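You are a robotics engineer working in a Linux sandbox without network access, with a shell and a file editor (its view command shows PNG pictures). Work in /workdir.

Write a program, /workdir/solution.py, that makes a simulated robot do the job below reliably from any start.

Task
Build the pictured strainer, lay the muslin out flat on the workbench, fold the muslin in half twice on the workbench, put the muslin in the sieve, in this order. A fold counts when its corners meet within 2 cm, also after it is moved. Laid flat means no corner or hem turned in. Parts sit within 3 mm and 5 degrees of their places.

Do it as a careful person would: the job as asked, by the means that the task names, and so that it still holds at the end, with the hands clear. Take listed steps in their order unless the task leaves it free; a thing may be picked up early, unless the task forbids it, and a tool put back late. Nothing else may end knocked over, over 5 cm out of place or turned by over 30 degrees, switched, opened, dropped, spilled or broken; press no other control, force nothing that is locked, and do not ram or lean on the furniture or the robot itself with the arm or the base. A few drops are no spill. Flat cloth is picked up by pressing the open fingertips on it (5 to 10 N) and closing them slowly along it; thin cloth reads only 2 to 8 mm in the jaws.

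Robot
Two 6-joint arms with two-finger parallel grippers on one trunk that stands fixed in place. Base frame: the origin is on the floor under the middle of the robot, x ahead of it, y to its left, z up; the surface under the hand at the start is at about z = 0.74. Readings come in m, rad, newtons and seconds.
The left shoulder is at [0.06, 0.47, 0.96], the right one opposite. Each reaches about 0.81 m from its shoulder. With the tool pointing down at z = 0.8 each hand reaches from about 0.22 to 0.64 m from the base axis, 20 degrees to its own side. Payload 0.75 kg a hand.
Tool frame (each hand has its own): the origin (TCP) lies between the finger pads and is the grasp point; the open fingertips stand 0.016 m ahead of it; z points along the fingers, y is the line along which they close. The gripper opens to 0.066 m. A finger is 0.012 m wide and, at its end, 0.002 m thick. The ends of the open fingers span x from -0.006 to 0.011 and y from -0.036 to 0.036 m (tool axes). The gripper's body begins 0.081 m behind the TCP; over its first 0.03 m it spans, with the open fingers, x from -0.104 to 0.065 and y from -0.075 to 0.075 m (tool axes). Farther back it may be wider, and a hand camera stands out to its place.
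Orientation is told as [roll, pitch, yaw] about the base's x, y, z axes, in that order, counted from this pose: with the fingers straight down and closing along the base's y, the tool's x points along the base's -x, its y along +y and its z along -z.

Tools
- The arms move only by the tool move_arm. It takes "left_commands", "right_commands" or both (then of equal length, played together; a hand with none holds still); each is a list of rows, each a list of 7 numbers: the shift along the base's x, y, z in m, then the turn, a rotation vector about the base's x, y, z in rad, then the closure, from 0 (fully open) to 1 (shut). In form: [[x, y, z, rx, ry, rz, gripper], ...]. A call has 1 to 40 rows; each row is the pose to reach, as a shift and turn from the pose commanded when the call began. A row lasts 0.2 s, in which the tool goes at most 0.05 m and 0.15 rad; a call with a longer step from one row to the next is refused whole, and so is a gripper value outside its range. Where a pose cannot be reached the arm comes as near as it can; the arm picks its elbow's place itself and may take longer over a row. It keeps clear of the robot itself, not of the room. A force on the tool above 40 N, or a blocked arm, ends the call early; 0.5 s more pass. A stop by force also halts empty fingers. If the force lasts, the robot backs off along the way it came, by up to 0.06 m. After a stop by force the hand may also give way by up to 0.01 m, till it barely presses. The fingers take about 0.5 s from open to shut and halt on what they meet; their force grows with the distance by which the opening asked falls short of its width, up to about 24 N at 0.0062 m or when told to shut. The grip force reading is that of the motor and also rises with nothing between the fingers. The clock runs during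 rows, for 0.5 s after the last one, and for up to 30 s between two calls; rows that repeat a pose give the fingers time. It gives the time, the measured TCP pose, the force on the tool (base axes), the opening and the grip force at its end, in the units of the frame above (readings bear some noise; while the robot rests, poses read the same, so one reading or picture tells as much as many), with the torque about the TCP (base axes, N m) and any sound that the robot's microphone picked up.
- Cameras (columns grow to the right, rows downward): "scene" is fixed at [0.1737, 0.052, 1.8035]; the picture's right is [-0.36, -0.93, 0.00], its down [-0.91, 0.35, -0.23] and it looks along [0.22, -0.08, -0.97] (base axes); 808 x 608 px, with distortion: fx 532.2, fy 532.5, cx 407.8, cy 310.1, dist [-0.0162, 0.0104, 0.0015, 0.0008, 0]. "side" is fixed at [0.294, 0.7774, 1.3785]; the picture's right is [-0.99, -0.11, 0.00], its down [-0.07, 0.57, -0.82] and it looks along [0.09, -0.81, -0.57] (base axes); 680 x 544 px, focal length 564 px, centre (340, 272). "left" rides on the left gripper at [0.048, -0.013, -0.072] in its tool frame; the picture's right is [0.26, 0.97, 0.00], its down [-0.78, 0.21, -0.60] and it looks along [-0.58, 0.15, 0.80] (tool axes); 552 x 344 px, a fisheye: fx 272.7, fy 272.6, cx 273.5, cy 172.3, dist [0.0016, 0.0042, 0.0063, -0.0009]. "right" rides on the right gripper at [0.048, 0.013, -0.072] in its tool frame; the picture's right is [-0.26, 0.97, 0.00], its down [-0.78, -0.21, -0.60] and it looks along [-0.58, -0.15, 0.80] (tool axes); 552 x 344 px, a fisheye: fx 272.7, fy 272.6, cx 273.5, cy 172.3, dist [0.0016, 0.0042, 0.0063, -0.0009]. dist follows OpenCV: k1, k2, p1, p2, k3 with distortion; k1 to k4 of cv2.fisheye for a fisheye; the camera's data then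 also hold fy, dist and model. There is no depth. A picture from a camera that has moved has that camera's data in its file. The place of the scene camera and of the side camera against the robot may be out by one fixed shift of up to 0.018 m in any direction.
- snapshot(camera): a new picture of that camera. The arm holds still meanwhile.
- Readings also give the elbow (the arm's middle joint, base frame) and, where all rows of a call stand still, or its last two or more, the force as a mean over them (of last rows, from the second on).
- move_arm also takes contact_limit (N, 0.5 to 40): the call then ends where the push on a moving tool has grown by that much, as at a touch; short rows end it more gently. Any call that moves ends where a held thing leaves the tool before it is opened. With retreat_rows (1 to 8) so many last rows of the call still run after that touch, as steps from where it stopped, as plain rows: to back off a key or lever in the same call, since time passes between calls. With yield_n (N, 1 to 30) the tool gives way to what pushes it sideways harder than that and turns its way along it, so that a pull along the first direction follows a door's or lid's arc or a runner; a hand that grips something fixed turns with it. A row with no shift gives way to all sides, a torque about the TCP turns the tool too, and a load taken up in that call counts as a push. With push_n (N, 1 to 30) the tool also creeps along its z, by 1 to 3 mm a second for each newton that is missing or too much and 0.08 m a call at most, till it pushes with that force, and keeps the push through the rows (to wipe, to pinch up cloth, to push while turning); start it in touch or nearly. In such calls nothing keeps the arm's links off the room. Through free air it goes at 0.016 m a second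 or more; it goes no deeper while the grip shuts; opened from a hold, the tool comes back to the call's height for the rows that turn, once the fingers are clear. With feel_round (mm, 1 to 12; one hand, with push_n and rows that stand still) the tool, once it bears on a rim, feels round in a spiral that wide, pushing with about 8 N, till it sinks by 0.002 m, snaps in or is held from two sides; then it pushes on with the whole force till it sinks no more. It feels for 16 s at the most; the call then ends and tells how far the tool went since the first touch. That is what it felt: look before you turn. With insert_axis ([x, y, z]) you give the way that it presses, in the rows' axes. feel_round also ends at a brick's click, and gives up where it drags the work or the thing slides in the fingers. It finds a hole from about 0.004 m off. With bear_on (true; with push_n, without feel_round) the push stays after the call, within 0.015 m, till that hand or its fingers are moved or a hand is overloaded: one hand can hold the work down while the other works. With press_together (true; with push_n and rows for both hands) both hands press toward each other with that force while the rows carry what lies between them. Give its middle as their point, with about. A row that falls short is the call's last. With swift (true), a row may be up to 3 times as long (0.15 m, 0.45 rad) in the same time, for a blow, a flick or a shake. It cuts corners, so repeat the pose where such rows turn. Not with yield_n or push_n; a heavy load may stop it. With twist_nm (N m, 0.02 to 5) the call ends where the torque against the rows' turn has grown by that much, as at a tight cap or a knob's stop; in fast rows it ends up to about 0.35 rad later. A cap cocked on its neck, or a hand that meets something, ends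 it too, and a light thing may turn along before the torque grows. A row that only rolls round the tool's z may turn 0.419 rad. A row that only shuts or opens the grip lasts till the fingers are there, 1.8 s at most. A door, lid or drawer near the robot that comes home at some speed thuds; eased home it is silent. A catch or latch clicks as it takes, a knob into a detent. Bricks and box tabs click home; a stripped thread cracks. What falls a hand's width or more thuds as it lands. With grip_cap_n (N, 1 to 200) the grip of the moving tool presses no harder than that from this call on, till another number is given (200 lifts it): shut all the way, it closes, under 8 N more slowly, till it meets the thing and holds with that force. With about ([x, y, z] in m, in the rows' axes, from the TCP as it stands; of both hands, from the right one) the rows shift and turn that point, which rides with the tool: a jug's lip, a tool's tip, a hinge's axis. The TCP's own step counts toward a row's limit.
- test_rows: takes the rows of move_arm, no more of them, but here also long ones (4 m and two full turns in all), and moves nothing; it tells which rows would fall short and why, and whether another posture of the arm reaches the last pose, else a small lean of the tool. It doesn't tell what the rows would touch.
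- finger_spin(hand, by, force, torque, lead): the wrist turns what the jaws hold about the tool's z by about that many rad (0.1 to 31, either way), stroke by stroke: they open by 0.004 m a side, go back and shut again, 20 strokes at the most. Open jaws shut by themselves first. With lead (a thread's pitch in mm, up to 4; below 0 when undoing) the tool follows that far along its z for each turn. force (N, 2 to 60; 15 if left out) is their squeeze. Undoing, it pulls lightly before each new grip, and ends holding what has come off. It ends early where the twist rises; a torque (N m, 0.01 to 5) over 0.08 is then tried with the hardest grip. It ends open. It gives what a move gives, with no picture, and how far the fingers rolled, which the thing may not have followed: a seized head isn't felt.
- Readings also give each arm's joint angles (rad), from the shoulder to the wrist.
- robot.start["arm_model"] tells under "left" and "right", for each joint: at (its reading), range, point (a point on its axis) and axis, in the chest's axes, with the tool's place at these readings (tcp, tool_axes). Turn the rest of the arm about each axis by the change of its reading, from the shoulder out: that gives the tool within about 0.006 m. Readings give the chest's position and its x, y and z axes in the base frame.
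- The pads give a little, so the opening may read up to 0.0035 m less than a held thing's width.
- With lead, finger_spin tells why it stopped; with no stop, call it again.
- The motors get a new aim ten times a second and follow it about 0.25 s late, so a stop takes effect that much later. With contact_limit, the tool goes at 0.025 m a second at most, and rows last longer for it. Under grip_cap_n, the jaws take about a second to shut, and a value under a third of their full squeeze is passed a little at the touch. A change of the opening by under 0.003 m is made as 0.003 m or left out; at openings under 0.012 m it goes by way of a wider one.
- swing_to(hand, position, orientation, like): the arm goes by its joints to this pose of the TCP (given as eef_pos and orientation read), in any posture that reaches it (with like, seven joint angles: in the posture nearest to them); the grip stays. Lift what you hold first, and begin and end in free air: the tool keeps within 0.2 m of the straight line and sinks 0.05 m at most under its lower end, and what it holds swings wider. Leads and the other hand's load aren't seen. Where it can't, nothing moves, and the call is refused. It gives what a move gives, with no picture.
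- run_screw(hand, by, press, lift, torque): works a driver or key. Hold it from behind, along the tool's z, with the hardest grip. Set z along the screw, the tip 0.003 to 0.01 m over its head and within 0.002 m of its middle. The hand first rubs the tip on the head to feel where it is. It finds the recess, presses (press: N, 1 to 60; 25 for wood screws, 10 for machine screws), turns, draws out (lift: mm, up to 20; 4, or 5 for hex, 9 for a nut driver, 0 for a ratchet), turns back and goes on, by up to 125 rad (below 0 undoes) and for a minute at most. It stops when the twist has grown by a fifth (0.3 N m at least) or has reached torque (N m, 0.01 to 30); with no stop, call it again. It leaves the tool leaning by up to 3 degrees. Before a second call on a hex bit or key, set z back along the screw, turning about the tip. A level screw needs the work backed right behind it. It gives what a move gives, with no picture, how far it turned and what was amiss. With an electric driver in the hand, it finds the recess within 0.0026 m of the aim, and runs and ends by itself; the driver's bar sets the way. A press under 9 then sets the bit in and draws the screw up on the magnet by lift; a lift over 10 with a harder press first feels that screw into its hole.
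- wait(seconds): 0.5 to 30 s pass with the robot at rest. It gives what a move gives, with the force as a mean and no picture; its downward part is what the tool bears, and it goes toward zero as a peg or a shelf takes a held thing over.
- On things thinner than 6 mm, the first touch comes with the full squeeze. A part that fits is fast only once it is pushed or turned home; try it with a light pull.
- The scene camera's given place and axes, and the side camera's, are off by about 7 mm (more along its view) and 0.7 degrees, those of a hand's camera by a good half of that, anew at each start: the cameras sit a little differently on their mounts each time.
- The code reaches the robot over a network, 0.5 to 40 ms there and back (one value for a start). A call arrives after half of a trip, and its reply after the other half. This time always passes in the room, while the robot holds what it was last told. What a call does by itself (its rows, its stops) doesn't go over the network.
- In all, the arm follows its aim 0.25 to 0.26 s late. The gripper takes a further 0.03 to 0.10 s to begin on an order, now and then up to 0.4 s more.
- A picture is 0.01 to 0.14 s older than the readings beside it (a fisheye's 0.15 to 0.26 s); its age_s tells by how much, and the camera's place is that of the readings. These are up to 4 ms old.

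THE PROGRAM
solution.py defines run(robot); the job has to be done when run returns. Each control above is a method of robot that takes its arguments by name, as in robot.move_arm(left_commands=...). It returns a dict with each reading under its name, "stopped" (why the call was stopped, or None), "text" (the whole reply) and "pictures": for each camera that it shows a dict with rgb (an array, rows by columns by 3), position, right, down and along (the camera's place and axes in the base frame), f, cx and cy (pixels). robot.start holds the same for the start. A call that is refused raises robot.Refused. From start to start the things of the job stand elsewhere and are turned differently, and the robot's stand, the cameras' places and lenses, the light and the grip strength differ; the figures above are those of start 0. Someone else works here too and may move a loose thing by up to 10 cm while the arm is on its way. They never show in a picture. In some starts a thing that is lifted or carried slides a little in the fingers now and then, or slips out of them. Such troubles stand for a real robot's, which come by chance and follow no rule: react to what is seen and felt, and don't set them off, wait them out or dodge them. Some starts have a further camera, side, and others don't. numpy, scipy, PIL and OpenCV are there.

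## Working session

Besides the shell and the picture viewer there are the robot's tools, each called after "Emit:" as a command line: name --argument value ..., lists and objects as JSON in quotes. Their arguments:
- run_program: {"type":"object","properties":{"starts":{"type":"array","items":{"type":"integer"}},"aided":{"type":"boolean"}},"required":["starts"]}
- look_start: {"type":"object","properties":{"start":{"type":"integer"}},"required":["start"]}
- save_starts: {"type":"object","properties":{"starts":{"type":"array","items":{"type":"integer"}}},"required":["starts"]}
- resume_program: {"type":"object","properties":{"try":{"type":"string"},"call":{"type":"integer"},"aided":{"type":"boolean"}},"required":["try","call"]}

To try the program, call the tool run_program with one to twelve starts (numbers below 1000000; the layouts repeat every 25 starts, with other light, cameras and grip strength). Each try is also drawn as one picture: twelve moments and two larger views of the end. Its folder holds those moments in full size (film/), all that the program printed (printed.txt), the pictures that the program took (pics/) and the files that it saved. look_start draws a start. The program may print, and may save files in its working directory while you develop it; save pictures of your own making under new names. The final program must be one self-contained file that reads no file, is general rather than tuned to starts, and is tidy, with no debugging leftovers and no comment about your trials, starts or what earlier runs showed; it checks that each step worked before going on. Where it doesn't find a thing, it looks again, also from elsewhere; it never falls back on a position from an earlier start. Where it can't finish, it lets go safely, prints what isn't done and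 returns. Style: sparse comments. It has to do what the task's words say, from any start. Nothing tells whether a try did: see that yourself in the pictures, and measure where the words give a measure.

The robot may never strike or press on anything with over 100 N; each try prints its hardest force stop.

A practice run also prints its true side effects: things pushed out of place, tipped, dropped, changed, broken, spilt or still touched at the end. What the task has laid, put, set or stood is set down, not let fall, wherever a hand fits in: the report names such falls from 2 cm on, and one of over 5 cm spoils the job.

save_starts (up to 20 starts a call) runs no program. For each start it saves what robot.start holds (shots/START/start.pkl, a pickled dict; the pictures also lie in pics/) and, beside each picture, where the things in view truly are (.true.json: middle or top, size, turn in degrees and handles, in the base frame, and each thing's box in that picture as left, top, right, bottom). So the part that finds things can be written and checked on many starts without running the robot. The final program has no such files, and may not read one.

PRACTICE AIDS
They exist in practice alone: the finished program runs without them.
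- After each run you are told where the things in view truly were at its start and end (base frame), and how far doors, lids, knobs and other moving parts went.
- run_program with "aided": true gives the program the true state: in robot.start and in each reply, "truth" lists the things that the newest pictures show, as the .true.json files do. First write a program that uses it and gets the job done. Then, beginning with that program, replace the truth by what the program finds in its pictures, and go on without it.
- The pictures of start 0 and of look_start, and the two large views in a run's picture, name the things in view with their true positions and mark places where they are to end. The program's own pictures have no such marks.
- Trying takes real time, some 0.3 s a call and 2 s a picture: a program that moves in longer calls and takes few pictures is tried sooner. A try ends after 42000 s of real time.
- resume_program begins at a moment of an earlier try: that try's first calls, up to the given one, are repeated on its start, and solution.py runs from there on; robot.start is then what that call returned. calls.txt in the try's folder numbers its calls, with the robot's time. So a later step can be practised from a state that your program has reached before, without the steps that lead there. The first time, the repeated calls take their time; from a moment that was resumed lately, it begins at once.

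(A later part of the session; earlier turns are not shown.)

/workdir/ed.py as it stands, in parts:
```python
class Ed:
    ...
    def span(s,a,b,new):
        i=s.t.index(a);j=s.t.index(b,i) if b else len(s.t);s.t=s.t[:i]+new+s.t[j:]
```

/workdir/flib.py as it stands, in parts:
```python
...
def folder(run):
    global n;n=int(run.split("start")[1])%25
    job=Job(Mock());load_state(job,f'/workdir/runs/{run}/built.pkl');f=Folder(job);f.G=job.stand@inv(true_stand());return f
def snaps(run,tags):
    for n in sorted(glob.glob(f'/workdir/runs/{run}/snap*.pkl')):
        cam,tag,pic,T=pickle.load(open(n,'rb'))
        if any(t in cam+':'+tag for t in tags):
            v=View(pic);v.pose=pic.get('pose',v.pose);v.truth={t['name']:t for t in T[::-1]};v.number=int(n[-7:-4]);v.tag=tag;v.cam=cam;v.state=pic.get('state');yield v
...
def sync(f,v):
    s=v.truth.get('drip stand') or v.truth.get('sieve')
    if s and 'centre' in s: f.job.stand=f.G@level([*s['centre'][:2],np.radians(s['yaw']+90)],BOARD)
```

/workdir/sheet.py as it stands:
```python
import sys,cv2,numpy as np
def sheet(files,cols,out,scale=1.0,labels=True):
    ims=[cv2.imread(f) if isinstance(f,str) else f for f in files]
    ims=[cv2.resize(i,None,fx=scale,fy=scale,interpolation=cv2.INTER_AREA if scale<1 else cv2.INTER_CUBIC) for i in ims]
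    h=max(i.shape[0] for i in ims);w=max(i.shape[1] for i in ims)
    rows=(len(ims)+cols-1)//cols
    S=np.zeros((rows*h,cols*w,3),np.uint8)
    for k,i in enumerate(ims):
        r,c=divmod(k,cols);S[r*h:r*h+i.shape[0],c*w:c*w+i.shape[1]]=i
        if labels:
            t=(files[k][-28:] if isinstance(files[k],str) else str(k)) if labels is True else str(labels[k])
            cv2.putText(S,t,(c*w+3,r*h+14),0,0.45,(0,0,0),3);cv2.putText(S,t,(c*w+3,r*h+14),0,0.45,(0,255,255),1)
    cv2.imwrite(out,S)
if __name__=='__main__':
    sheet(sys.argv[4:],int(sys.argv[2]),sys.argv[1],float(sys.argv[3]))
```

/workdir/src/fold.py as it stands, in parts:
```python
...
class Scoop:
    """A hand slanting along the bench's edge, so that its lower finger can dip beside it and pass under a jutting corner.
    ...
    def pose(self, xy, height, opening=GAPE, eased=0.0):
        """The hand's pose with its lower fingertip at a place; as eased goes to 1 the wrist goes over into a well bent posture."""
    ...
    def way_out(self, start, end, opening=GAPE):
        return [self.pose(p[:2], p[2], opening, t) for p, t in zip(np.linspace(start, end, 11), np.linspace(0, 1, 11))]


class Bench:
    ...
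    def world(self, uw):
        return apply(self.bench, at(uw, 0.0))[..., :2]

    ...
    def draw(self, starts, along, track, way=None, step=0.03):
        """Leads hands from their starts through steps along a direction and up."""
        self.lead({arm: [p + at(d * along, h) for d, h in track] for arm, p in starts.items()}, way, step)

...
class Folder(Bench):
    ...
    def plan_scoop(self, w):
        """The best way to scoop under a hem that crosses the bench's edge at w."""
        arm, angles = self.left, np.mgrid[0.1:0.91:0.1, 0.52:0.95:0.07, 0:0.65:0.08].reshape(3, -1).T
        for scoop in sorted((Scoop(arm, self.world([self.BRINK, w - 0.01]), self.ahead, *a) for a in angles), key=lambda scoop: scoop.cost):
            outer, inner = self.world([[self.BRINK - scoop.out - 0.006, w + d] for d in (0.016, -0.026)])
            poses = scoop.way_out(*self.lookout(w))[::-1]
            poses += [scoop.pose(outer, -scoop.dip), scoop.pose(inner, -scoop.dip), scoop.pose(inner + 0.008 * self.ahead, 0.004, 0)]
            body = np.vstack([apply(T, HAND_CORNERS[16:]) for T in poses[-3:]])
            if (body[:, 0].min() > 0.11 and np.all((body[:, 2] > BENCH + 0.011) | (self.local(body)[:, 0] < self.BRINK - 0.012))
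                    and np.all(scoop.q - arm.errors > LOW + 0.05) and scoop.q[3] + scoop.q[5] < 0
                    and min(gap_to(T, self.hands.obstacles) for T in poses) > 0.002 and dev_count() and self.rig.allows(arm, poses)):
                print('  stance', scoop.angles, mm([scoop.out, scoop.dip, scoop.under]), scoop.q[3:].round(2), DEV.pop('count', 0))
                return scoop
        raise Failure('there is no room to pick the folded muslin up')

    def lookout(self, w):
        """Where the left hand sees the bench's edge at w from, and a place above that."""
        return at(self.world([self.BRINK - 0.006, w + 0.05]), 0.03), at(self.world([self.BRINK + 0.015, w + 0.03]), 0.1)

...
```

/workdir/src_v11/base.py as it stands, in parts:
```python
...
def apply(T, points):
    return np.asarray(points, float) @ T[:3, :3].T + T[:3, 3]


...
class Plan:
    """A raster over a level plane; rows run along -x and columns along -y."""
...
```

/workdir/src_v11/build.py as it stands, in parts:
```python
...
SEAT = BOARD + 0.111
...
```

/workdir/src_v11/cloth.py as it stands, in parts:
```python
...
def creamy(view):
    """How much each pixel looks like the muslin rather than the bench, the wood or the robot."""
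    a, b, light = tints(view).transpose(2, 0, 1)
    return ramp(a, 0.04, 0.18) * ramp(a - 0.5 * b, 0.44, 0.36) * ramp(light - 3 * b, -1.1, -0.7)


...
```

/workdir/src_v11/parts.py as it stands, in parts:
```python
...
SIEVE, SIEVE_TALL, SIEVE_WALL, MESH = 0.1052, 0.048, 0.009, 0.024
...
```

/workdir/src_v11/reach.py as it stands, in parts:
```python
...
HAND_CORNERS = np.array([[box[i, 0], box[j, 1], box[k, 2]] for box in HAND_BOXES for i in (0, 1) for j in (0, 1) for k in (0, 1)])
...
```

```bash
cd /workdir; cat src/reach.py src/cloth.py
```

```text
# The hand as boxes in the tool's frame: fingers, knuckles, rail, both camera mounts and wrist.
HAND_BOXES = np.array([[[-0.011, -0.024, -0.025], [0.011, 0.024, -0.005]], [[-0.022, -0.05, -0.081], [0.022, 0.05, -0.03]],
                       [[-0.037, -0.075, -0.115], [0.037, 0.075, -0.081]], [[0.0, -0.028, -0.1], [0.066, 0.028, -0.06]],
                       [[-0.108, -0.03, -0.14], [0.0, 0.03, -0.078]], [[-0.04, -0.045, -0.24], [0.04, 0.045, -0.115]]])
HAND_CORNERS = np.array([[box[i, 0], box[j, 1], box[k, 2]] for box in HAND_BOXES for i in (0, 1) for j in (0, 1) for k in (0, 1)])


def tilted(yaw, tilt):
    """Orientations with the fingers turned by yaw about the vertical and then swung out by the level vector tilt."""
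    yaw, tilt = np.atleast_1d(yaw), np.atleast_2d(tilt)
    return rot(at(tilt[:, ::-1] * [1, -1], 0.0)) @ rot(yaw[:, None] * UP) @ DOWN


def yaw_and_tilt(T):
    tilt = unit(T[:2, 2]) * np.arccos(np.clip(-T[2, 2], -1, 1))
    return heading(DOWN @ tilted(0.0, tilt)[0].T @ -T[:3, 0]), tilt


def tip_of(T):
    return apply(T, [0, 0, TIP])


def rocked(T, e, angle):
    """T turned about its fingertips so that the finger on the side of e goes down."""
    R = rot(angle * np.cross(UP, e)) @ T[:3, :3]
    return frame(R, tip_of(T) - TIP * R[:, 2])


def span_at(height):
    """How far out from the shoulder the wrist gets at a height above it."""
    steep = HIGH[1] + KINK - 0.02
    drop = UPPER * np.cos(steep) - height
    hanging = UPPER * np.sin(steep) + np.sqrt(np.maximum(FORE ** 2 - drop ** 2, 0))
    return np.where(drop > 0.04, hanging, np.sqrt(np.maximum(0.596 ** 2 - height ** 2, 0)))


def gap_to(T, points):
    local = apply(inv(T), points[norm(points - T[:3, 3]) < 0.3])[:, None]
    beyond = np.maximum(HAND_BOXES[:, 0] - local, local - HAND_BOXES[:, 1])
    return (norm(np.maximum(beyond, 0)) + np.minimum(beyond.max(-1), 0)).min(initial=1.0)


def clearance(T, points):
    """How far a hand stays from the bench, from the robot's own stand and from some points."""
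    x, _, z = apply(T, HAND_CORNERS[8:]).T
    return min(gap_to(T, points), z.min() - BENCH + 0.004, np.maximum(x - 0.172, z - 0.89).min())


def forearms_gap(arms, poses):
    lines = [np.linspace(*arm.chain(arm.ik(T))[0][1:], 9) for arm, T in zip(arms, poses)]
    return min(gap_to(poses[0], lines[1]) - 0.04, gap_to(poses[1], lines[0]) - 0.04, norm(lines[0][:, None] - lines[1]).min() - 0.08)


def hand_gaps(first, second):
    """For all pairs of two hands' poses, the widest gap that a plane between them leaves."""
    line = second[0, :3, 3] - first[0, :3, 3]
    if norm(line[:2]) > 0.4:
        return np.ones((len(first), len(second)))
    turn, rise = (a.ravel() for a in np.meshgrid(heading(line) + np.arange(-0.9, 1, 0.3), np.arange(-0.9, 1, 0.225)))
    normals = at((toward(turn) * np.cos(rise)).T, np.sin(rise))
    a, b = (np.float32((HAND_CORNERS @ T[:, :3, :3].transpose(0, 2, 1) + T[:, None, :3, 3]) @ normals.T) for T in (first, second))
    return (b.min(1)[None] - a.max(1)[:, None]).max(-1)


class Wish:
    """A place for the fingertips with the yaw and tilt that would suit best.

    With level the closing line stays level; work gives the poses that the hand will take there, which must be free too."""

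    def __init__(self, tip, yaw, tilt, level=False, last=None, turns=(-1.2, 1.2), flip=False, work=lambda T: [T]):
        self.tip, self.yaw, self.tilt = tip, yaw, np.asarray(tilt, float)
        self.level, self.last, self.turns, self.flip, self.work = level, last, turns, flip, work


class Hands:
    """Leads the fingertips along paths, turning and leaning the hands as reach and obstacles demand."""

    def __init__(self, rig, obstacles):
        self.rig, self.obstacles = rig, obstacles

    def options(self, arm, wish):
        """Poses for a wish with their costs and shortfalls, the cheapest first."""
        bearing, tilt = arm.bearing(wish.tip), wish.tilt
        yaw = np.clip(wish.yaw, bearing - 2.75, bearing + 2.75)
        step = 0.1 if wish.level else 0.2
        yaws = yaw + step * np.arange(round(wish.turns[0] / step), round(wish.turns[1] / step) + 1)
        yaws = np.r_[yaws, [bearing] * int(yaws[0] < bearing < yaws[-1]), *[yaws + a for a in (-np.pi, np.pi) if wish.flip]]
        yaws = yaws[np.abs(yaws - bearing) < 2.8]
        if wish.level:
            yaws, leans = (g.ravel() for g in np.meshgrid(yaws, np.arange(-0.95, 0.96, 0.05)))
            tilts = toward(yaws).T * leans[:, None]
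        else:
            tilts = [lean * toward(bearing + np.arange(-1.2, 1.21, 0.2)).T for lean in np.arange(0.1, 1.7, 0.1)]
            tilts += [tilt + r * toward(np.arange(8) * np.pi / 4).T for r in (0.1, 0.25)]
            tilts = np.vstack([tilt, [0, 0], *tilts] + ([wish.last[1]] if wish.last else []))
            yaws, tilts = np.repeat(yaws, len(tilts)), np.tile(tilts, (len(yaws), 1))
        R = tilted(yaws, tilts)
        pads = wish.tip - TIP * R[:, :, 2] + 0.005 * np.abs(R[:, 2, :1]) * UP
        wrist = pads - R @ (PAD + [0, 0, HAND]) - arm.shoulder
        short = np.maximum(norm(wrist[:, :2]) - np.minimum(span_at(wrist[:, 2] - 0.035 * wish.level), span_at(wrist[:, 2]) - 0.012 * wish.level), 0)
        pads -= short[:, None] * at(unit(wrist[:, :2]), 0.0)
        cost = np.abs(wrap(yaws - yaw, np.pi)) + 0.6 * (np.abs(yaws - yaw) > np.pi / 2) + norm(tilts - tilt) + 100 * short + arm.awkward(R, pads)
        if wish.last:
            cost += 0.5 * np.abs(yaws - wish.last[0]) + 0.7 * norm(tilts - wish.last[1])
        best = np.argsort(cost)[:400]
        poses = np.tile(np.eye(4), (len(best), 1, 1))
        poses[:, :3, :3], poses[:, :3, 3] = R[best], pads[best]
        return cost[best], poses, short[best]

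    def stances(self, wishes, strict=False):
        """Poses for one or both hands that keep clear of things and of each other."""
        arms = self.rig.arms
        costs, poses, shorts = zip(*(self.options(arm, wishes[arm]) if arm in wishes else (np.zeros(1), arm.pose[None], np.zeros(1)) for arm in arms))
        gaps = hand_gaps(*poses)
        total, rooms = costs[0][:, None] + costs[1] + 200 * np.maximum(0.014 - gaps, 0), {}
        while True:
            pair = np.unravel_index(np.argmin(total), total.shape)
            chosen = [poses[0][pair[0]], poses[1][pair[1]]]
            if not np.isfinite(total[pair]):
                raise Failure('a place is out of reach')
            fresh = [k for k, arm in enumerate(arms) if arm in wishes and (arm, pair[k]) not in rooms]
            for k in fresh:
                work = wishes[arms[k]].work(chosen[k])
                room = rooms[arms[k], pair[k]] = min(min(clearance(T, self.obstacles), float(arms[k].reaches(T))) for T in work)
                cost = 40 * max(0.012 - room, 0) + 300 * max(0.004 - room, 0) + 2 * (room <= 0) if arms[k].reaches(chosen[k]) else np.inf
                (total.T if k else total)[pair[k]] += cost
            if not fresh:
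                if pair in rooms or len(rooms) > 900:
                    break
                rooms[pair] = forearms_gap(arms, chosen)
                total[pair] += 200 * max(0.012 - rooms[pair], 0)
        self.cost = total[pair]
        self.why = gaps[pair], [(shorts[k][pair[k]], rooms.get((arm, pair[k]))) for k, arm in enumerate(arms)]
        if strict and (gaps[pair] < 0.007 or any(shorts[k][pair[k]] > 0.003 or rooms.get((arm, pair[k]), 1) < 0.001 for k, arm in enumerate(arms))):
            raise Failure('a place is out of reach')
        return {arm: T for arm, T in zip(arms, chosen) if arm in wishes}

    def route(self, routes):
        """Each route lists places for the fingertips and ends in a pose; gives poses in which the hands turn evenly on the way."""
        places = {arm: np.array([arm.tip, *way, tip_of(T)]) for arm, (way, T) in routes.items()}
        marks = np.r_[0, np.cumsum(np.max([norm(np.diff(p, axis=0)) for p in places.values()], 0) + 1e-6)]
        times = np.concatenate([[0]] + [np.linspace(a, b, int(np.ceil((b - a) / 0.04)) + 1)[1:] for a, b in zip(marks, marks[1:])])
        steps = [{arm: arm.pose for arm in routes}] + [{arm: T for arm, (_, T) in routes.items()}] * (len(times) - 1)

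        def attitude(arm, T):
            yaw, tilt = yaw_and_tilt(T)
            return np.r_[arm.bearing(T[:3, 3]) + wrap(yaw - arm.bearing(T[:3, 3])), tilt]

        def swept(A, B):
            return [between(A, B, t) for t in (0, 0.35, 0.7)]

        def wish(arm, i, neighbour, careful):
            first, final, last = (attitude(arm, steps[k][arm]) for k in (0, -1, neighbour))
            now = first + np.clip(1.4 * times[i] / marks[-1] - 0.15, 0, 1) * (final - first)
            now += 0.6 * careful * (last - now)
            return Wish(np.array([np.interp(times[i], marks, c) for c in places[arm].T]), now[0], now[1:], last=(last[0], last[1:]),
                        work=lambda T: swept(T, steps[neighbour][arm]) if careful else [T])

        inner = range(1, len(times) - 1)
        for i in inner:
            steps[i] = self.stances({arm: wish(arm, i, i - 1, False) for arm in routes})
        for side in (1, -1):
            for i in inner[::-side]:
                tight = {arm: min(clearance(T, self.obstacles) for T in swept(steps[i][arm], steps[i + side][arm])) < 0.002 for arm in routes}
                if any(tight.values()):
                    steps[i] = self.stances({arm: wish(arm, i, i + side, tight[arm]) for arm in routes})
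        return {arm: [step[arm] for step in steps[1:]] for arm in routes}

    def travel(self, routes, step=0.04, **options):
        return self.rig.move(self.route(routes), step, **options)


SIDE = 0.272


def cross(a, b):
    return a[..., 0] * b[..., 1] - a[..., 1] * b[..., 0]


def turned(v, a):
    return v @ spin(2, a)[:2, :2].T


def line_through(points):
    fit = cv2.fitLine(np.float32(points * 1000), cv2.DIST_L1, 0, 0.01, 0.01).ravel().astype(float)
    return fit[2:] / 1000, fit[:2]


def meeting(first, second):
    (p, d), (q, e) = first, second
    return p + d * cross(q - p, e) / (cross(d, e) or 1e-9)


def creamy(view):
    """How much each pixel looks like the muslin rather than the bench, the wood or the robot."""
    a, b, light = tints(view).transpose(2, 0, 1)
    return ramp(a, 0.04, 0.18) * ramp(a - 0.5 * b, 0.44, 0.36) * ramp(light - 3 * b, -1.1, -0.7)


def green(view):
    return ramp(tints(view)[..., 0], 0.13, 0.07)


def largest(mask):
    labels, n = ndimage.label(cv2.morphologyEx(mask.astype(np.uint8), cv2.MORPH_OPEN, np.ones((3, 3), np.uint8)))
    return ndimage.binary_fill_holes(labels == 1 + np.argmax(np.bincount(labels.ravel())[1:])) if n else None


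class Corner:
    """A point of a silhouette, the direction into the cloth, the outline's turn there, and the slant at which to pinch it."""

    def __init__(self, p, inward, turn=np.pi / 2, slant=0.0):
        self.p, self.inward, self.turn, self.slant = p, inward, turn, slant

    def slanted(self, slant):
        return Corner(self.p, self.inward, self.turn, slant)


class Patch:
    """The muslin's silhouette, as an anticlockwise line of points a millimetre apart; free marks those beside bare bench."""

    def __init__(self, plan, mask, bare):
        self.plan, self.mask, self.bare, self.area = plan, np.float32(mask), np.float32(bare * ~mask), mask.sum() * plan.step ** 2
        self.middle = plan.world(np.argwhere(mask).mean(0)[::-1])
        rim = max(cv2.findContours(mask.astype(np.uint8), cv2.RETR_EXTERNAL, cv2.CHAIN_APPROX_NONE)[0], key=len)[:, 0]
        rim = ndimage.gaussian_filter1d(plan.world(rim), 1.5, axis=0, mode='wrap')
        rim = rim if cross(rim, np.roll(rim, -1, 0)).sum() > 0 else rim[::-1]
        rim = np.vstack([rim, rim[:1]])
        run = np.r_[0, np.cumsum(norm(np.diff(rim, axis=0)))]
        self.rim = np.stack([np.interp(np.arange(0, run[-1], 0.001), run, rim[:, k]) for k in (0, 1)], -1)
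        self.along = unit(np.roll(self.rim, -4, 0) - np.roll(self.rim, 4, 0))
        outside = self.rim + 0.005 * self.along[:, ::-1] * [1, -1]
        self.free = sample(self.bare, plan.cell(outside)[None], cv2.BORDER_CONSTANT)[0] > 0.5

    def corners(self, n=15, least=0.5):
        back, ahead = np.roll(self.rim, n, 0) - self.rim, np.roll(self.rim, -n, 0) - self.rim
        turn = np.arctan2(cross(-back, ahead), np.sum(-back * ahead, -1))
        peaks = np.flatnonzero((turn == ndimage.maximum_filter1d(turn, 2 * n - 5, mode='wrap')) & (turn > least))
        return [Corner(self.rim[i], unit(unit(back[i]) + unit(ahead[i])), turn[i]) for i in peaks]

    def edge(self, a, b, reach, trim=0.15):
        """The points of the outline that run along the middle of a line."""
        way = unit(b - a)
        share = (self.rim - a) @ way / norm(b - a)
        return self.rim[self.free & (np.abs(share - 0.5) < 0.5 - trim) & (np.abs(cross(way, self.rim - a)) < reach) & (self.along @ way > 0.8)]

    def quad(self, first):
        """Where the four sides would meet if they ran on straight, anticlockwise from the corner that lies furthest one way."""
        box = cv2.boxPoints(cv2.minAreaRect(np.float32(self.rim * 1000))).astype(float) / 1000
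        box = box if cross(box[1] - box[0], box[2] - box[1]) > 0 else box[::-1]
        box, lines = np.roll(box, -np.argmax(box @ first), 0), []
        for a, b in zip(box, np.roll(box, -1, 0)):
            points = self.edge(a, b, 0.05)
            lines.append(line_through(points if len(points) > 30 else np.array([a, b])))
        return np.array([meeting(lines[k], lines[k - 1]) for k in range(4)])

    def square(self, first):
        """The square that the cloth would fill if it lay flat, anticlockwise from the corner that lies furthest one way."""
        rim, out = self.rim[::3], self.along[::3, ::-1] * [1, -1]

        def place(axis):
            s = rim @ axis
            ends = s.min() + SIDE / 2, s.max() - SIDE / 2
            middles = np.arange(min(ends) - 0.02, max(ends) + 0.02, 0.002)
            beyond = np.abs(s - middles[:, None]) - SIDE / 2
            score = np.sum((np.abs(out @ axis) > 0.97) * (1 - 0.2 * out @ first) * np.exp(-(beyond / 0.004) ** 2) - (beyond > 0.007), 1)
            return score.max(), middles[np.argmax(score)] * axis

        angles = np.radians(np.arange(180))
        scores, middles = zip(*map(place, toward(angles).T))
        k = np.argmax(np.add(scores[:90], scores[90:]))
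        middle, axes = middles[k] + middles[k + 90], SIDE / 2 * toward(angles[[k, k + 90]]).T

        def shape(x):
            return np.array([[1 + x[3], x[5] + x[2]], [x[5] - x[2], 1 + x[4]]]) @ axes

        def beyond(x):
            return (np.abs((rim - middle - x[:2]) @ inv(shape(x))).max(1) - 1) * SIDE / 2

        x, _ = solve(beyond, np.zeros(6), [0.01, 0.01, 0.05, 0.01, 0.01, 0.006], np.full(len(rim), 8e3), 0.005)
        box = middle + x[:2] + np.array([[1, 1], [-1, 1], [-1, -1], [1, -1]]) @ shape(x)
        return np.roll(box, -np.argmax(box @ first), 0)

    def align(self, box, reach, turn=1e-4, sides=(0, 1, 2, 3)):
        """A box moved so that some of its sides lie on the outline."""
        rows, misses, middle = [np.zeros(3)], [0.0], box.mean(0)
        for k in sides:
            points, normal = self.edge(box[k], box[k - 3], reach, 0.07), turned(unit(box[k - 3] - box[k]), np.pi / 2)
            rows += [[*normal, cross(p - middle, normal)] for p in points]
            misses += list((points - box[k]) @ normal)
        x, rows = np.zeros(3), np.array(rows)
        for scale in (reach, 0.005):
            x, _ = solve(lambda x: rows @ x - misses, x, [reach / 2, reach / 2, turn], np.full(len(rows), 2e4), scale)
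        return middle + x[:2] + turned(box - middle, x[2])

    def flaws(self, box, reach=SIDE / 2):
        """For each corner of a box, the side of a square as large as what the cloth lacks or has too much near it."""
        cells = np.stack(np.meshgrid(*[np.arange(-0.02, reach, 0.001)] * 2), -1)
        depth, out = cells.min(-1), []
        for k, p in enumerate(box):
            sides = box[[k - 1, k - 3]] - p
            filled, bare = (sample(layer, self.plan.cell(p + cells @ unit(sides))) for layer in (self.mask, self.bare))
            wrong = bare * (depth > 0.003 + 0.02 * cells.max(-1)) + filled * (depth < -0.005)
            out.append(0.001 * np.sqrt(np.sum(wrong * np.all(cells < norm(sides) / 2, -1))))
        return np.array(out)

    def tip(self, p, inward):
        """The outermost point of the outline along a line through p."""
        return Corner(self.rim[np.argmin((self.rim - p) @ inward + 0.7 * np.abs(cross(inward, self.rim - p)))], inward)

    def tips(self, quad):
        return [self.tip(p, unit(unit(quad[k - 1] - p) + unit(quad[k - 3] - p))) for k, p in enumerate(quad)]

    def bluntness(self, corner):
        """How far a corner stays short of where the hems on either side of it would meet."""
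        around = np.roll(self.rim, -np.argmin(norm(self.rim - corner.p)), 0)
        return (corner.p - meeting(line_through(around[18:50]), line_through(around[-50:-18]))) @ corner.inward

    def confirm(self, corner):
        """A corner from another picture, as this one has it if it shows it well."""
        seen = self.tip(corner.p, corner.inward)
        around = np.argmin(norm(self.rim - seen.p)) + np.arange(-5, 6)
        close = norm(seen.p - corner.p) < (0.012 if corner.turn == np.pi / 2 else 0.006)
        return Corner(seen.p, corner.inward, corner.turn, corner.slant) if close and self.free[around % len(self.free)].mean() > 0.7 else corner
```

```bash
cd /workdir; cat flib.py; cat tags.py; cat smoke.py; cat src/base.py | sed -n 1,161p
```

```text
# offline Folder from a run's built.pkl
import sys,os,pickle,glob,json,numpy as np
P=print
from sheet import sheet
_src=open('/workdir/mock.py').read()
exec(open('/workdir/solution.py').read().replace('def run(robot)','def run_(robot)'))
exec(_src[_src.index('class Mock'):_src.index('robot=Mock()')])
print=P
def folder(run):
    global n;n=int(run.split("start")[1])%25
    job=Job(Mock());load_state(job,f'/workdir/runs/{run}/built.pkl');f=Folder(job);f.G=job.stand@inv(true_stand());return f
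def snaps(run,tags):
    for n in sorted(glob.glob(f'/workdir/runs/{run}/snap*.pkl')):
        cam,tag,pic,T=pickle.load(open(n,'rb'))
        if any(t in cam+':'+tag for t in tags):
            v=View(pic);v.pose=pic.get('pose',v.pose);v.truth={t['name']:t for t in T[::-1]};v.number=int(n[-7:-4]);v.tag=tag;v.cam=cam;v.state=pic.get('state');yield v
def tc(f,v):
    m=np.array(v.truth['muslin']['own_corners']);c=apply(f.G,m);c[:,2]=m[:,2];return c
def sync(f,v):
    s=v.truth.get('drip stand') or v.truth.get('sieve')
    if s and 'centre' in s: f.job.stand=f.G@level([*s['centre'][:2],np.radians(s['yaw']+90)],BOARD)
import sys,glob
from devlib import *
# tags.py cols scale run tag,tag [zoom]
cols=int(sys.argv[1]);sc=float(sys.argv[2]);tags=sys.argv[4].split(',');ims=[];lab=[];zoom=len(sys.argv)>5
for run in sys.argv[3].split(','):
  for k in range(1,len(glob.glob(f'/workdir/runs/{run}/snap*.pkl'))+1):
    cam,tag,_,_=pickle.load(open(f'/workdir/runs/{run}/snap{k:03d}.pkl','rb'))
    if not any(t in cam+':'+tag for t in tags): continue
    v=vw(run,k);im=v.rgb[...,::-1].copy();m=muslin(v.truth)
    if v.cam in('left','right'):
        im=im[::-1,::-1].copy()
        if zoom: im=cv2.resize(im[150:322,138:414],(552,344),interpolation=cv2.INTER_CUBIC)
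    elif m:
        u=v.project(np.array(m['centre']));w,h=(368,230) if v.cam=='side' else (184,115) if zoom else (276,172)
        x,y=int(np.clip(u[0]-w/2,0,v.w-w)),int(np.clip(u[1]-h/2,0,v.h-h));im=cv2.resize(im[y:y+h,x:x+w],(552,344),interpolation=cv2.INTER_CUBIC)
    else: im=cv2.resize(im,(552,344))
    ims.append(im);lab.append(f'{run[9:]} {k} {v.cam} {v.tag}')
sheet(ims,cols,'/workdir/v/a.png',sc,lab)
# runs the cloth pipeline on recorded pictures (by tag) with mock kinematics, to catch exceptions
from flib import *
import random,traceback,collections
os.makedirs('/tmp/mock_start0',exist_ok=True);os.chdir('/tmp/mock_start0')
run=sys.argv[1];f=folder(run);pool=collections.defaultdict(list)
for r in sys.argv[1:]:
    for v in snaps(r,[':']): pool[v.cam,v.tag].append(v);pool[v.cam,None].append(v)
alias={'folded':'strip'};cnt=collections.Counter()
def look(self,arm=None,tag=''):
    cam=arm.name if arm else 'scene';tag=tag or sys._getframe(1).f_code.co_name;fr=sys._getframe(2)
    if tag=='folded' and fr.f_locals['width']<.2: tag='fold2'
    L=pool[cam,tag] or pool[cam,None];v=L[cnt[cam,tag]%len(L)];cnt[cam,tag]+=1;LOG.append(1)
    if isinstance(v.truth,dict): v.truth=list(v.truth.values())
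    note_truth(v.truth);return v
Rig.look=look;side=lambda *a:0;Rig.allows=lambda *a:True
_jut=Folder.jut
def jut(s,b,g):
    try: return _jut(s,b,g)
    except Slip: P("jutslip");return b
Folder.jut=jut
OUT=[];print=lambda *a:OUT.append(' '.join(map(str,a)))
Job_=Job;job=f.job;job.calibrate=job.park;Job=lambda r:job;Builder.legs=Builder.sieve=lambda s:None
run_(job.rig.robot)
P(' '.join(o.split()[0] if not o.startswith(('FAIL','SLIP')) else '\n'+o[:300]+'\n' for o in OUT))
import copy
import itertools
import re

import cv2
import numpy as np
from scipy import ndimage, optimize
from scipy.spatial.transform import Rotation

BENCH = 0.74
TIP = 0.016
GAPE = 0.066
UP = np.array([0.0, 0.0, 1.0])
DOWN = np.diag([-1.0, 1.0, -1.0])


class Failure(Exception):
    pass


def unit(v):
    v = np.asarray(v, float)
    return v / np.maximum(np.linalg.norm(v, axis=-1, keepdims=True), 1e-12)


def norm(v):
    return np.linalg.norm(v, axis=-1)


def rot(v):
    return Rotation.from_rotvec(v).as_matrix()


def rotvec(R):
    return Rotation.from_matrix(R).as_rotvec()


def rotz(a):
    return rot([0.0, 0.0, a])


def wrap(a, period=2 * np.pi):
    return (a + period / 2) % period - period / 2


def heading(v):
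    return np.arctan2(v[1], v[0])


def toward(a):
    return np.array([np.cos(a), np.sin(a)])


def at(xy, z):
    xy = np.asarray(xy, float)
    return np.concatenate([xy[..., :2], np.broadcast_to(z, xy.shape[:-1])[..., None]], -1)


def frame(R, p):
    T = np.eye(4)
    T[:3, :3], T[:3, 3] = R, p
    return T


def apply(T, points):
    return np.asarray(points, float) @ T[:3, :3].T + T[:3, 3]


inv = np.linalg.inv


class View:
    """A picture with its lens and its camera's pose."""

    def __init__(self, data):
        self.rgb = np.ascontiguousarray(data['rgb'])
        self.h, self.w = self.rgb.shape[:2]
        axes = np.array([data['right'], data['down'], data['along']], float).T
        self.pose = frame(Rotation.from_matrix(axes).as_matrix(), data['position'])
        self.f = np.array([data['f'], data.get('fy', data['f'])], float)
        self.c = np.array([data['cx'], data['cy']], float)
        self.fisheye = data.get('model') == 'fisheye'
        self.dist = np.asarray(data.get('dist', np.zeros(5)), float)

    @property
    def eye(self):
        return self.pose[:3, 3]

    def _bend(self, xy):
        k1, k2, p1, p2, k3 = self.dist
        x, y = xy[..., 0], xy[..., 1]
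        r2 = np.minimum(x * x + y * y, 2.0)
        g = 1 + r2 * (k1 + r2 * (k2 + r2 * k3))
        return np.stack([x * g + 2 * p1 * x * y + p2 * (r2 + 2 * x * x),
                         y * g + p1 * (r2 + 2 * y * y) + 2 * p2 * x * y], -1)

    def _gain(self, angle):
        a, k = angle * angle, self.dist
        return 1 + a * (k[0] + a * (k[1] + a * (k[2] + a * k[3])))

    def lens(self, q):
        if self.fisheye:
            r = np.maximum(np.hypot(q[..., 0], q[..., 1]), 1e-9)
            angle = np.minimum(np.arctan2(r, q[..., 2]), 1.6)
            xy = q[..., :2] * (angle * self._gain(angle) / r)[..., None]
        else:
            xy = self._bend(q[..., :2] / np.maximum(q[..., 2:], 1e-3))
        return xy * self.f + self.c

    def project(self, points):
        return self.lens((np.asarray(points, float) - self.eye) @ self.pose[:3, :3])

    def rays(self, pixels):
        seen = (np.asarray(pixels, float) - self.c) / self.f
        if self.fisheye:
            r = np.maximum(norm(seen), 1e-9)
            angle = r
            for _ in range(6):
                angle = r / self._gain(angle)
            q = np.concatenate([seen * (np.sin(angle) / r)[..., None], np.cos(angle)[..., None]], -1)
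        else:
            xy = seen
            for _ in range(6):
                xy = xy + seen - self._bend(xy)
            q = unit(at(xy, 1.0))
        return q @ self.pose[:3, :3].T

    def ground(self, pixels, z):
        d = self.rays(pixels)
        return self.eye + d * ((z - self.eye[2]) / np.minimum(d[..., 2], -1e-3))[..., None]

    def inside(self, pixels, margin=2):
        u, v = pixels[..., 0], pixels[..., 1]
        return (u > margin) & (v > margin) & (u < self.w - 1 - margin) & (v < self.h - 1 - margin)


def sample(image, pixels, border=cv2.BORDER_REPLICATE):
    """Bilinear values of an image at a 2-d array of pixels."""
    pixels = np.asarray(pixels, np.float32)
    return cv2.remap(image, pixels, None, cv2.INTER_LINEAR, borderMode=border)


class Plan:
    """A raster over a level plane; rows run along -x and columns along -y."""

    def __init__(self, low, high, step):
        self.high, self.step = np.asarray(high, float), step
        self.shape = tuple(np.round((self.high - low) / step).astype(int))

    def world(self, cells):
        return self.high - np.asarray(cells, float)[..., ::-1] * self.step

    def cell(self, xy):
        return ((self.high - np.asarray(xy, float)[..., :2]) / self.step)[..., ::-1]

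    def grid(self):
        return self.world(np.stack(np.meshgrid(np.arange(self.shape[1]), np.arange(self.shape[0])), -1))

    def draw(self, view, z, image=None):
        image = view.rgb if image is None else image
        return sample(image, view.project(at(self.grid(), z)), cv2.BORDER_CONSTANT)
```

```bash
cd /workdir; grep -l "^END" runs/*/log.txt | xargs grep "^END"; cat > t60.py <<'E'
from flib import *
ims=[];lab=[]
for run in sys.argv[1:]:
    f=folder(run)
    for v in snaps(run,['scene:end']):
        sync(f,v);c=f.job.stand[:2,3];plan=Plan(c-.2,c+.2,.001)
        ims+= [plan.draw(v,SEAT+MESH+.004)[...,::-1].copy(), cv2.cvtColor(np.uint8(255*plan.draw(v,SEAT+MESH+.004,np.float32(creamy(v)))),cv2.COLOR_GRAY2BGR)];lab+=[run,'']
sheet(ims,6,'/workdir/v/a.png',.7,lab)
E
python3 t60.py $(grep -l "^END" runs/*/log.txt | cut -d/ -f2 | tail -9)
```

```text
runs/025_start2/log.txt:END 416 [229 292  20] [239 269  19] [246 298  18] [275 295  19] gaps [18 25 29 30 44 46] # 125
runs/031_start2/log.txt:END 426 [ -52 -158] [115  28] [ 19 196] [100  36] z [  1  80 154  83] gap 196 249 # 146
runs/031_start20/log.txt:END 425 [58 62] [ 6 -3] [-1 -2] [-158 -158] z [169 151 172 180] gap 226 228 # 140
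runs/031_start5/log.txt:END 477 [ -69 -111] [123 164] [126 167] [-13   4] z [138 144 156 121] gap 215 217 # 152
runs/031_start7/log.txt:END 475 [   6 -108] [-48 181] [-48 170] [ 25 -28] z [105 144 152 113] gap 221 224 # 142
runs/034_start5/log.txt:END 469 [-118    4] [ 7 23] [176  58] [151  69] z [ 65  84 167 144] gap 186 212 # 18
runs/035_start5/log.txt:END 526 [ -48 -120] [ 80 145] [15 15] [ 87 -63] z [ 76 154  72   1] gap 208 258 # 27
runs/038_start5/log.txt:END 470 [-117   14] [168  43] [181  52] [167  53] z [135 144 156 147] gap 188 189 # 20
runs/040_start5/log.txt:END 525 [-53 -70] [127 -49] [ 15 -45] [ 1 90] z [174  15 129 156] gap 188 235 # 47
runs/045_start5/log.txt:END 480 [-70  83] [-4  0] [-2  0] [-5 -8] z [144 146 155 152] gap 9 12 # 27
runs/048_start10/log.txt:END 938 [ -71 -131] [215  -5] [46  2] [ 23 -42] z [1 1 4 9] gap 215 215 # 294
runs/048_start3/log.txt:END 552 [ -52 -107] [-9  1] [-11 181] [-20 179] z [ 99 101 144 162] gap 181 191 # 162
runs/048_start4/log.txt:END 398 [  61 -126] [-12   7] [-131  176] [-134  172] z [106 103 144 152] gap 220 223 # 145
runs/048_start7/log.txt:END 453 [-44  76] [-11  -2] [-20  -6] [-25 -13] z [144 173 160 157] gap 28 31 # 142
runs/048_start9/log.txt:END 1087 [-51  44] [-7  2] [-11  13] [-14   0] z [144 154 156 162] gap 17 23 # 274
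runs/055_start3/log.txt:END 549 [  -9 -131] [-67 181] [-68 199] [-75 182] z [112 144 152 147] gap 210 214 # 26
runs/056_start3/log.txt:END 533 [-73  79] [-2 -1] [1 0] [ -2 -19] z [148 149 156 154] gap 19 20 # 25
runs/058_start35/log.txt:END 440 [-52  59] [-1 13] [14  6] [  1 -14] z [146 157 163 163] gap 27 28 # 137
runs/058_start38/log.txt:END 475 [-77  33] [ 2 16] [ 0 19] [-18 -14] z [144 144 159 147] gap 38 40 # 146
runs/058_start47/log.txt:END 538 [-65  60] [15 -5] [-2 12] [3 4] z [144 156 155 163] gap 24 24 # 144
runs/059_start30/log.txt:END 393 [ -40 -144] [79 15] [83 13] [ -2 123] z [  2   2  52 144] gap 139 196 # 31
runs/060_start35/log.txt:END 429 [   4 -114] [-58 143] [-46 140] [-64 143] z [ 78 147 151 158] gap 157 176 # 31
runs/061_start38/log.txt:END 443 [ -22 -113] [-26 147] [-57 142] [-59 141] z [ 88 144 150 151] gap 153 166 # 31
runs/062_start43/log.txt:END 447 [ -78 -110] [2 5] [  0 139] [ -3 143] z [ 44  43 154 156] gap 143 182 # 31
runs/063_start25/log.txt:END 476 [ -73 -110] [-6 11] [  6 130] [ -7 144] z [ 45  45 144 153] gap 144 180 # 142
runs/063_start37/log.txt:END 406 [-58  38] [ 6 11] [-3 11] [-6  4] z [144 155 157 158] gap 14 17 # 130Traceback (most recent call last):
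  File "/workdir/t60.py", line 4, in <module>
    f=folder(run)
  File "/workdir/flib.py", line 11, in folder
    job=Job(Mock());load_state(job,f'/workdir/runs/{run}/built.pkl');f=Folder(job);f.G=job.stand@inv(true_stand());return f
                    ~~~~~~~~~~^^^^^^^^^^^^^^^^^^^^^^^^^^^^^^^^^^^^^^
  File "<string>", line 2460, in load_state
FileNotFoundError: [Errno 2] No such file or directory: '/workdir/runs/059_start30/built.pkl'
```

View /workdir/v/a.png

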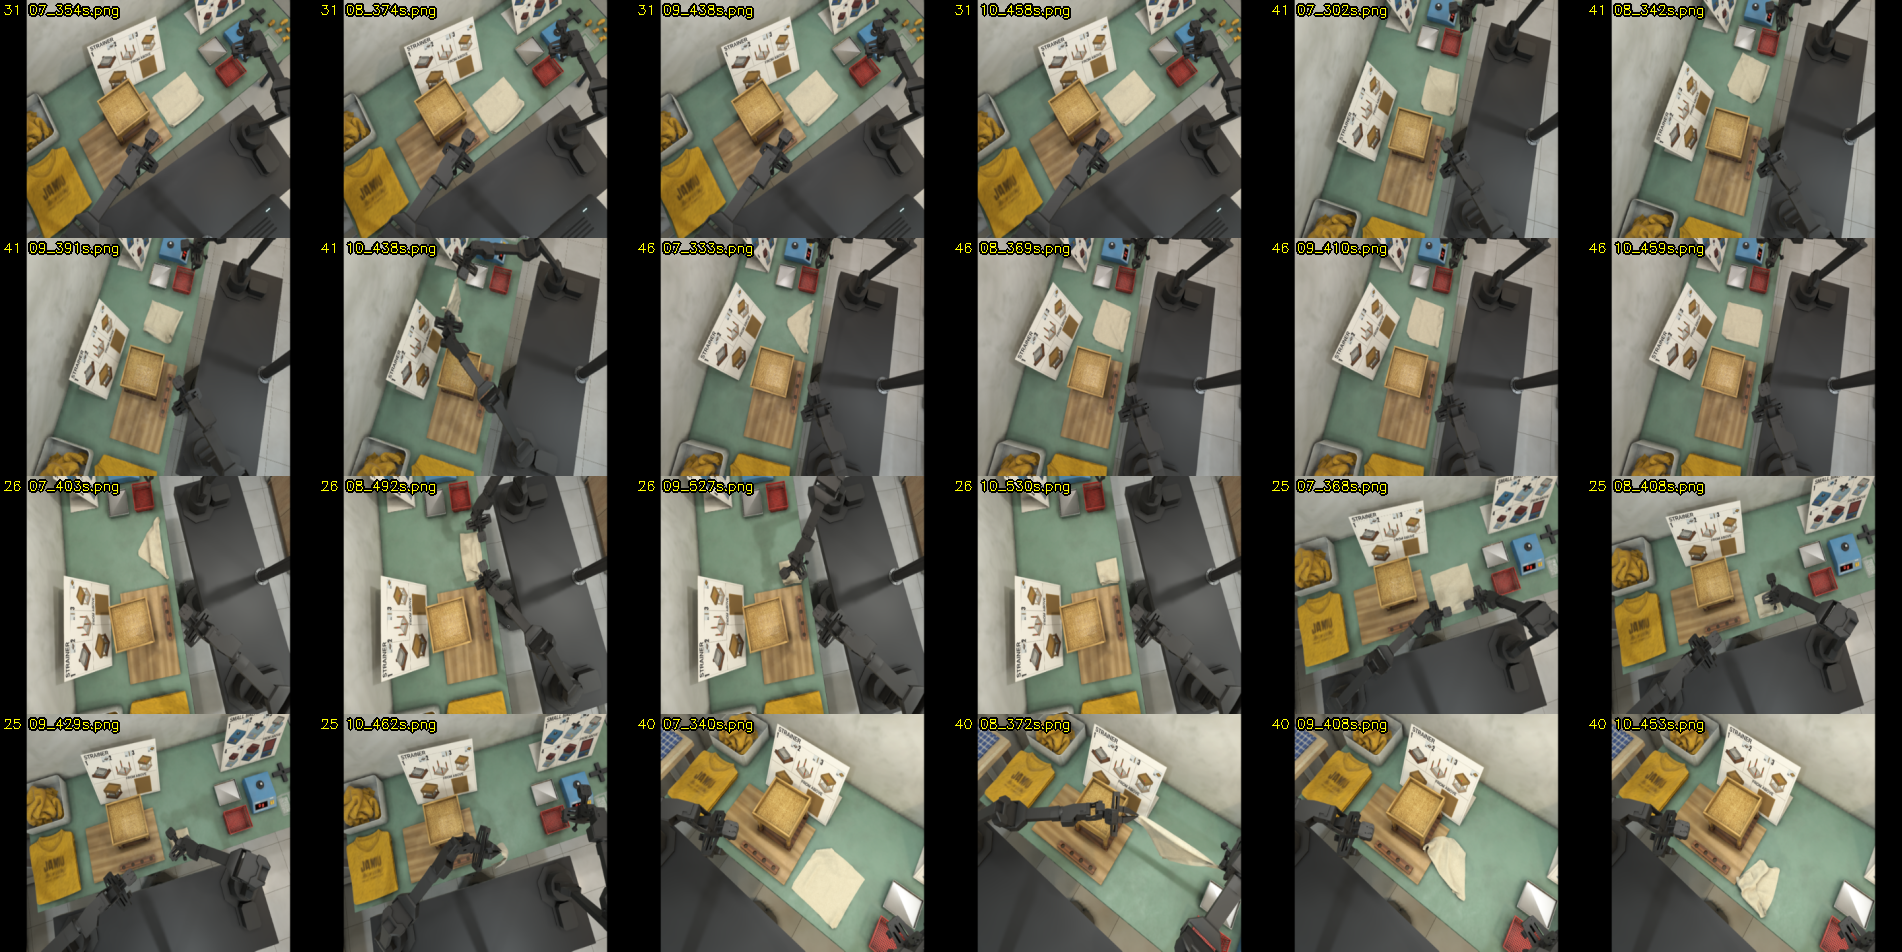

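```bash
cd /workdir; python3 t60.py 048_start3 048_start7 048_start9 058_start35 058_start38 058_start47 063_start25 063_start37 031_start20
```

```text
(no output)
```

View /workdir/v/a.png

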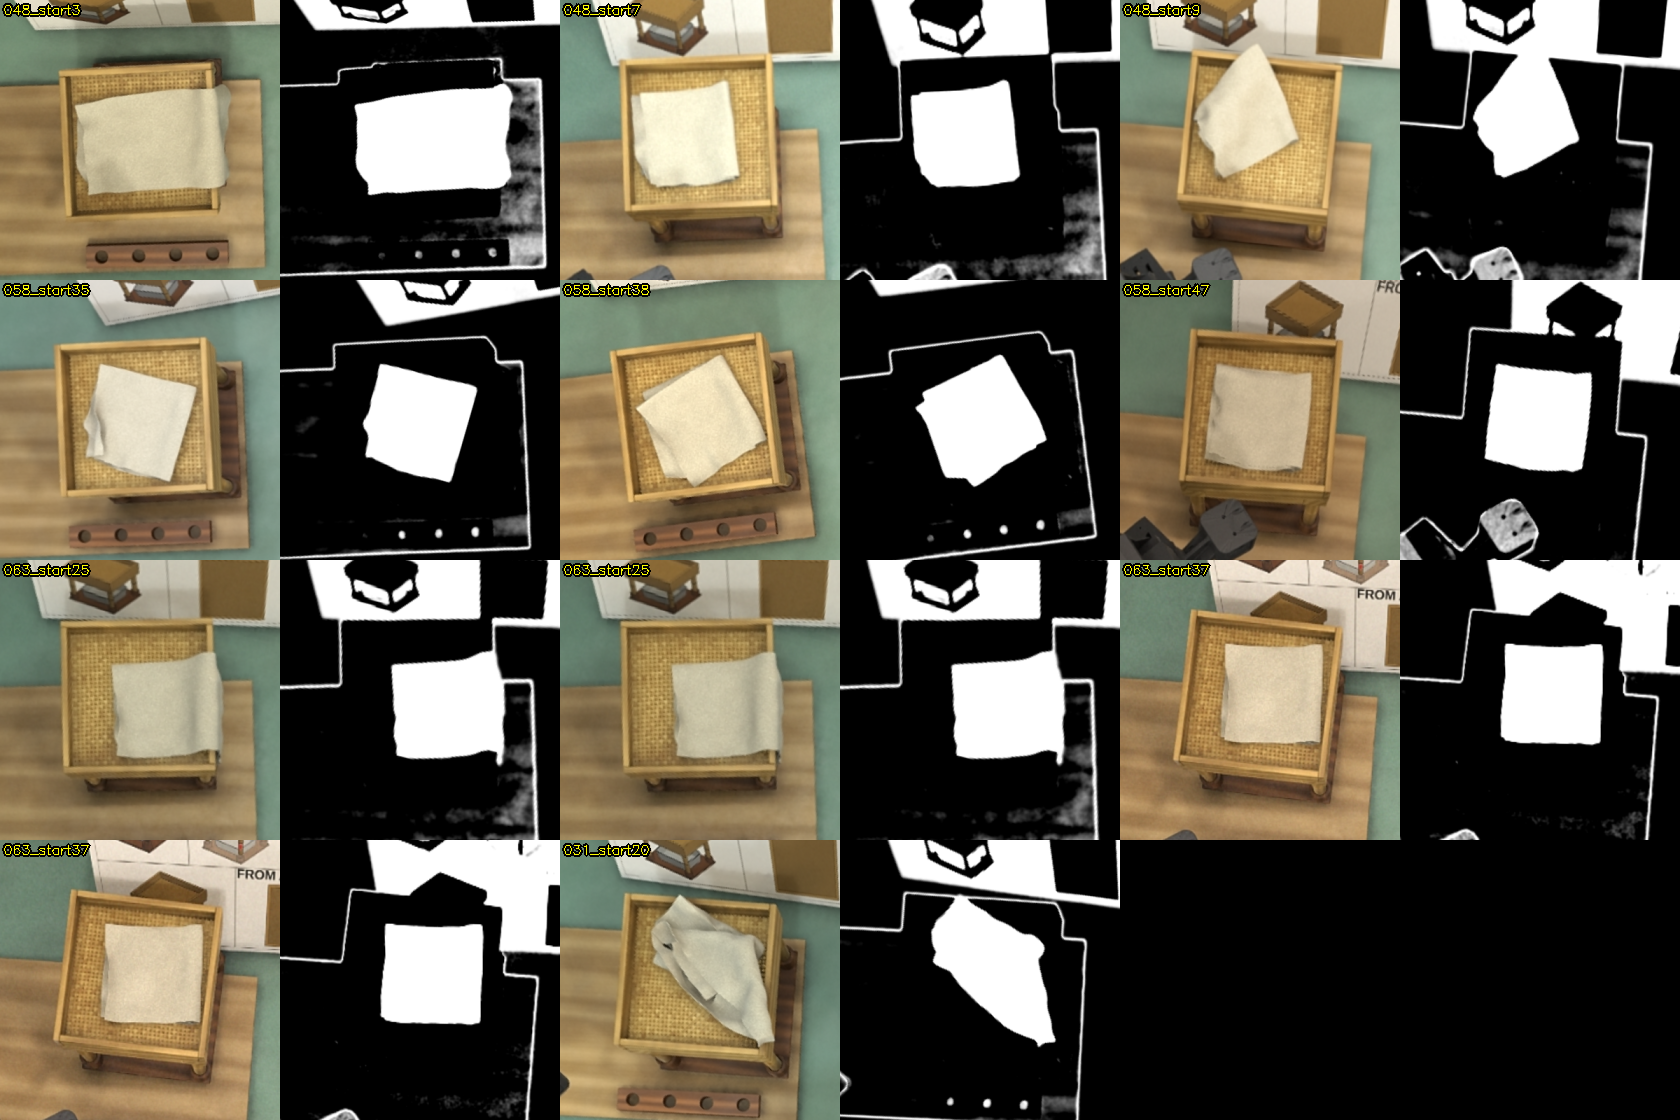

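```bash
cd /workdir; cat ed.py; cat > e9.py <<'E'
from ed import *
with Ed('fold.py') as e:
    e.span('''        for scoop in sorted((Scoop(arm''','''            body = np.vstack([apply(T, HAND_CORNERS[16:])''','''        scoops = sorted((Scoop(arm, self.world([self.BRINK, w - 0.01]), self.ahead, *a) for a in angles), key=lambda scoop: scoop.cost)
        for spare, scoop in itertools.product((0.006, 0.0, -0.005), scoops):
            outer, inner = self.world([[self.BRINK - scoop.out - spare, w + d] for d in (0.016, -scoop.under)])
            poses = scoop.way_out(*self.lookout(w))[::-1]
            poses += [scoop.pose(outer, -scoop.dip), scoop.pose(inner, -scoop.dip), scoop.pose(inner + 0.008 * self.ahead, 0.004, 0)]
''')
E
sed -n '/def span/,$p' ed.py
```

```text
class Ed:
    def __init__(s,name): s.name='/workdir/src/'+name;s.t=open(s.name).read()
    def __enter__(s): return s
    def __exit__(s,e,*a):
        if not e: open(s.name,'w').write(s.t)
    def sub(s,a,b):
        assert s.t.count(a)==1,(s.t.count(a),a);s.t=s.t.replace(a,b)
    def span(s,a,b,new):
        i=s.t.index(a);j=s.t.index(b,i) if b else len(s.t);s.t=s.t[:i]+new+s.t[j:]
    def span(s,a,b,new):
        i=s.t.index(a);j=s.t.index(b,i) if b else len(s.t);s.t=s.t[:i]+new+s.t[j:]
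```

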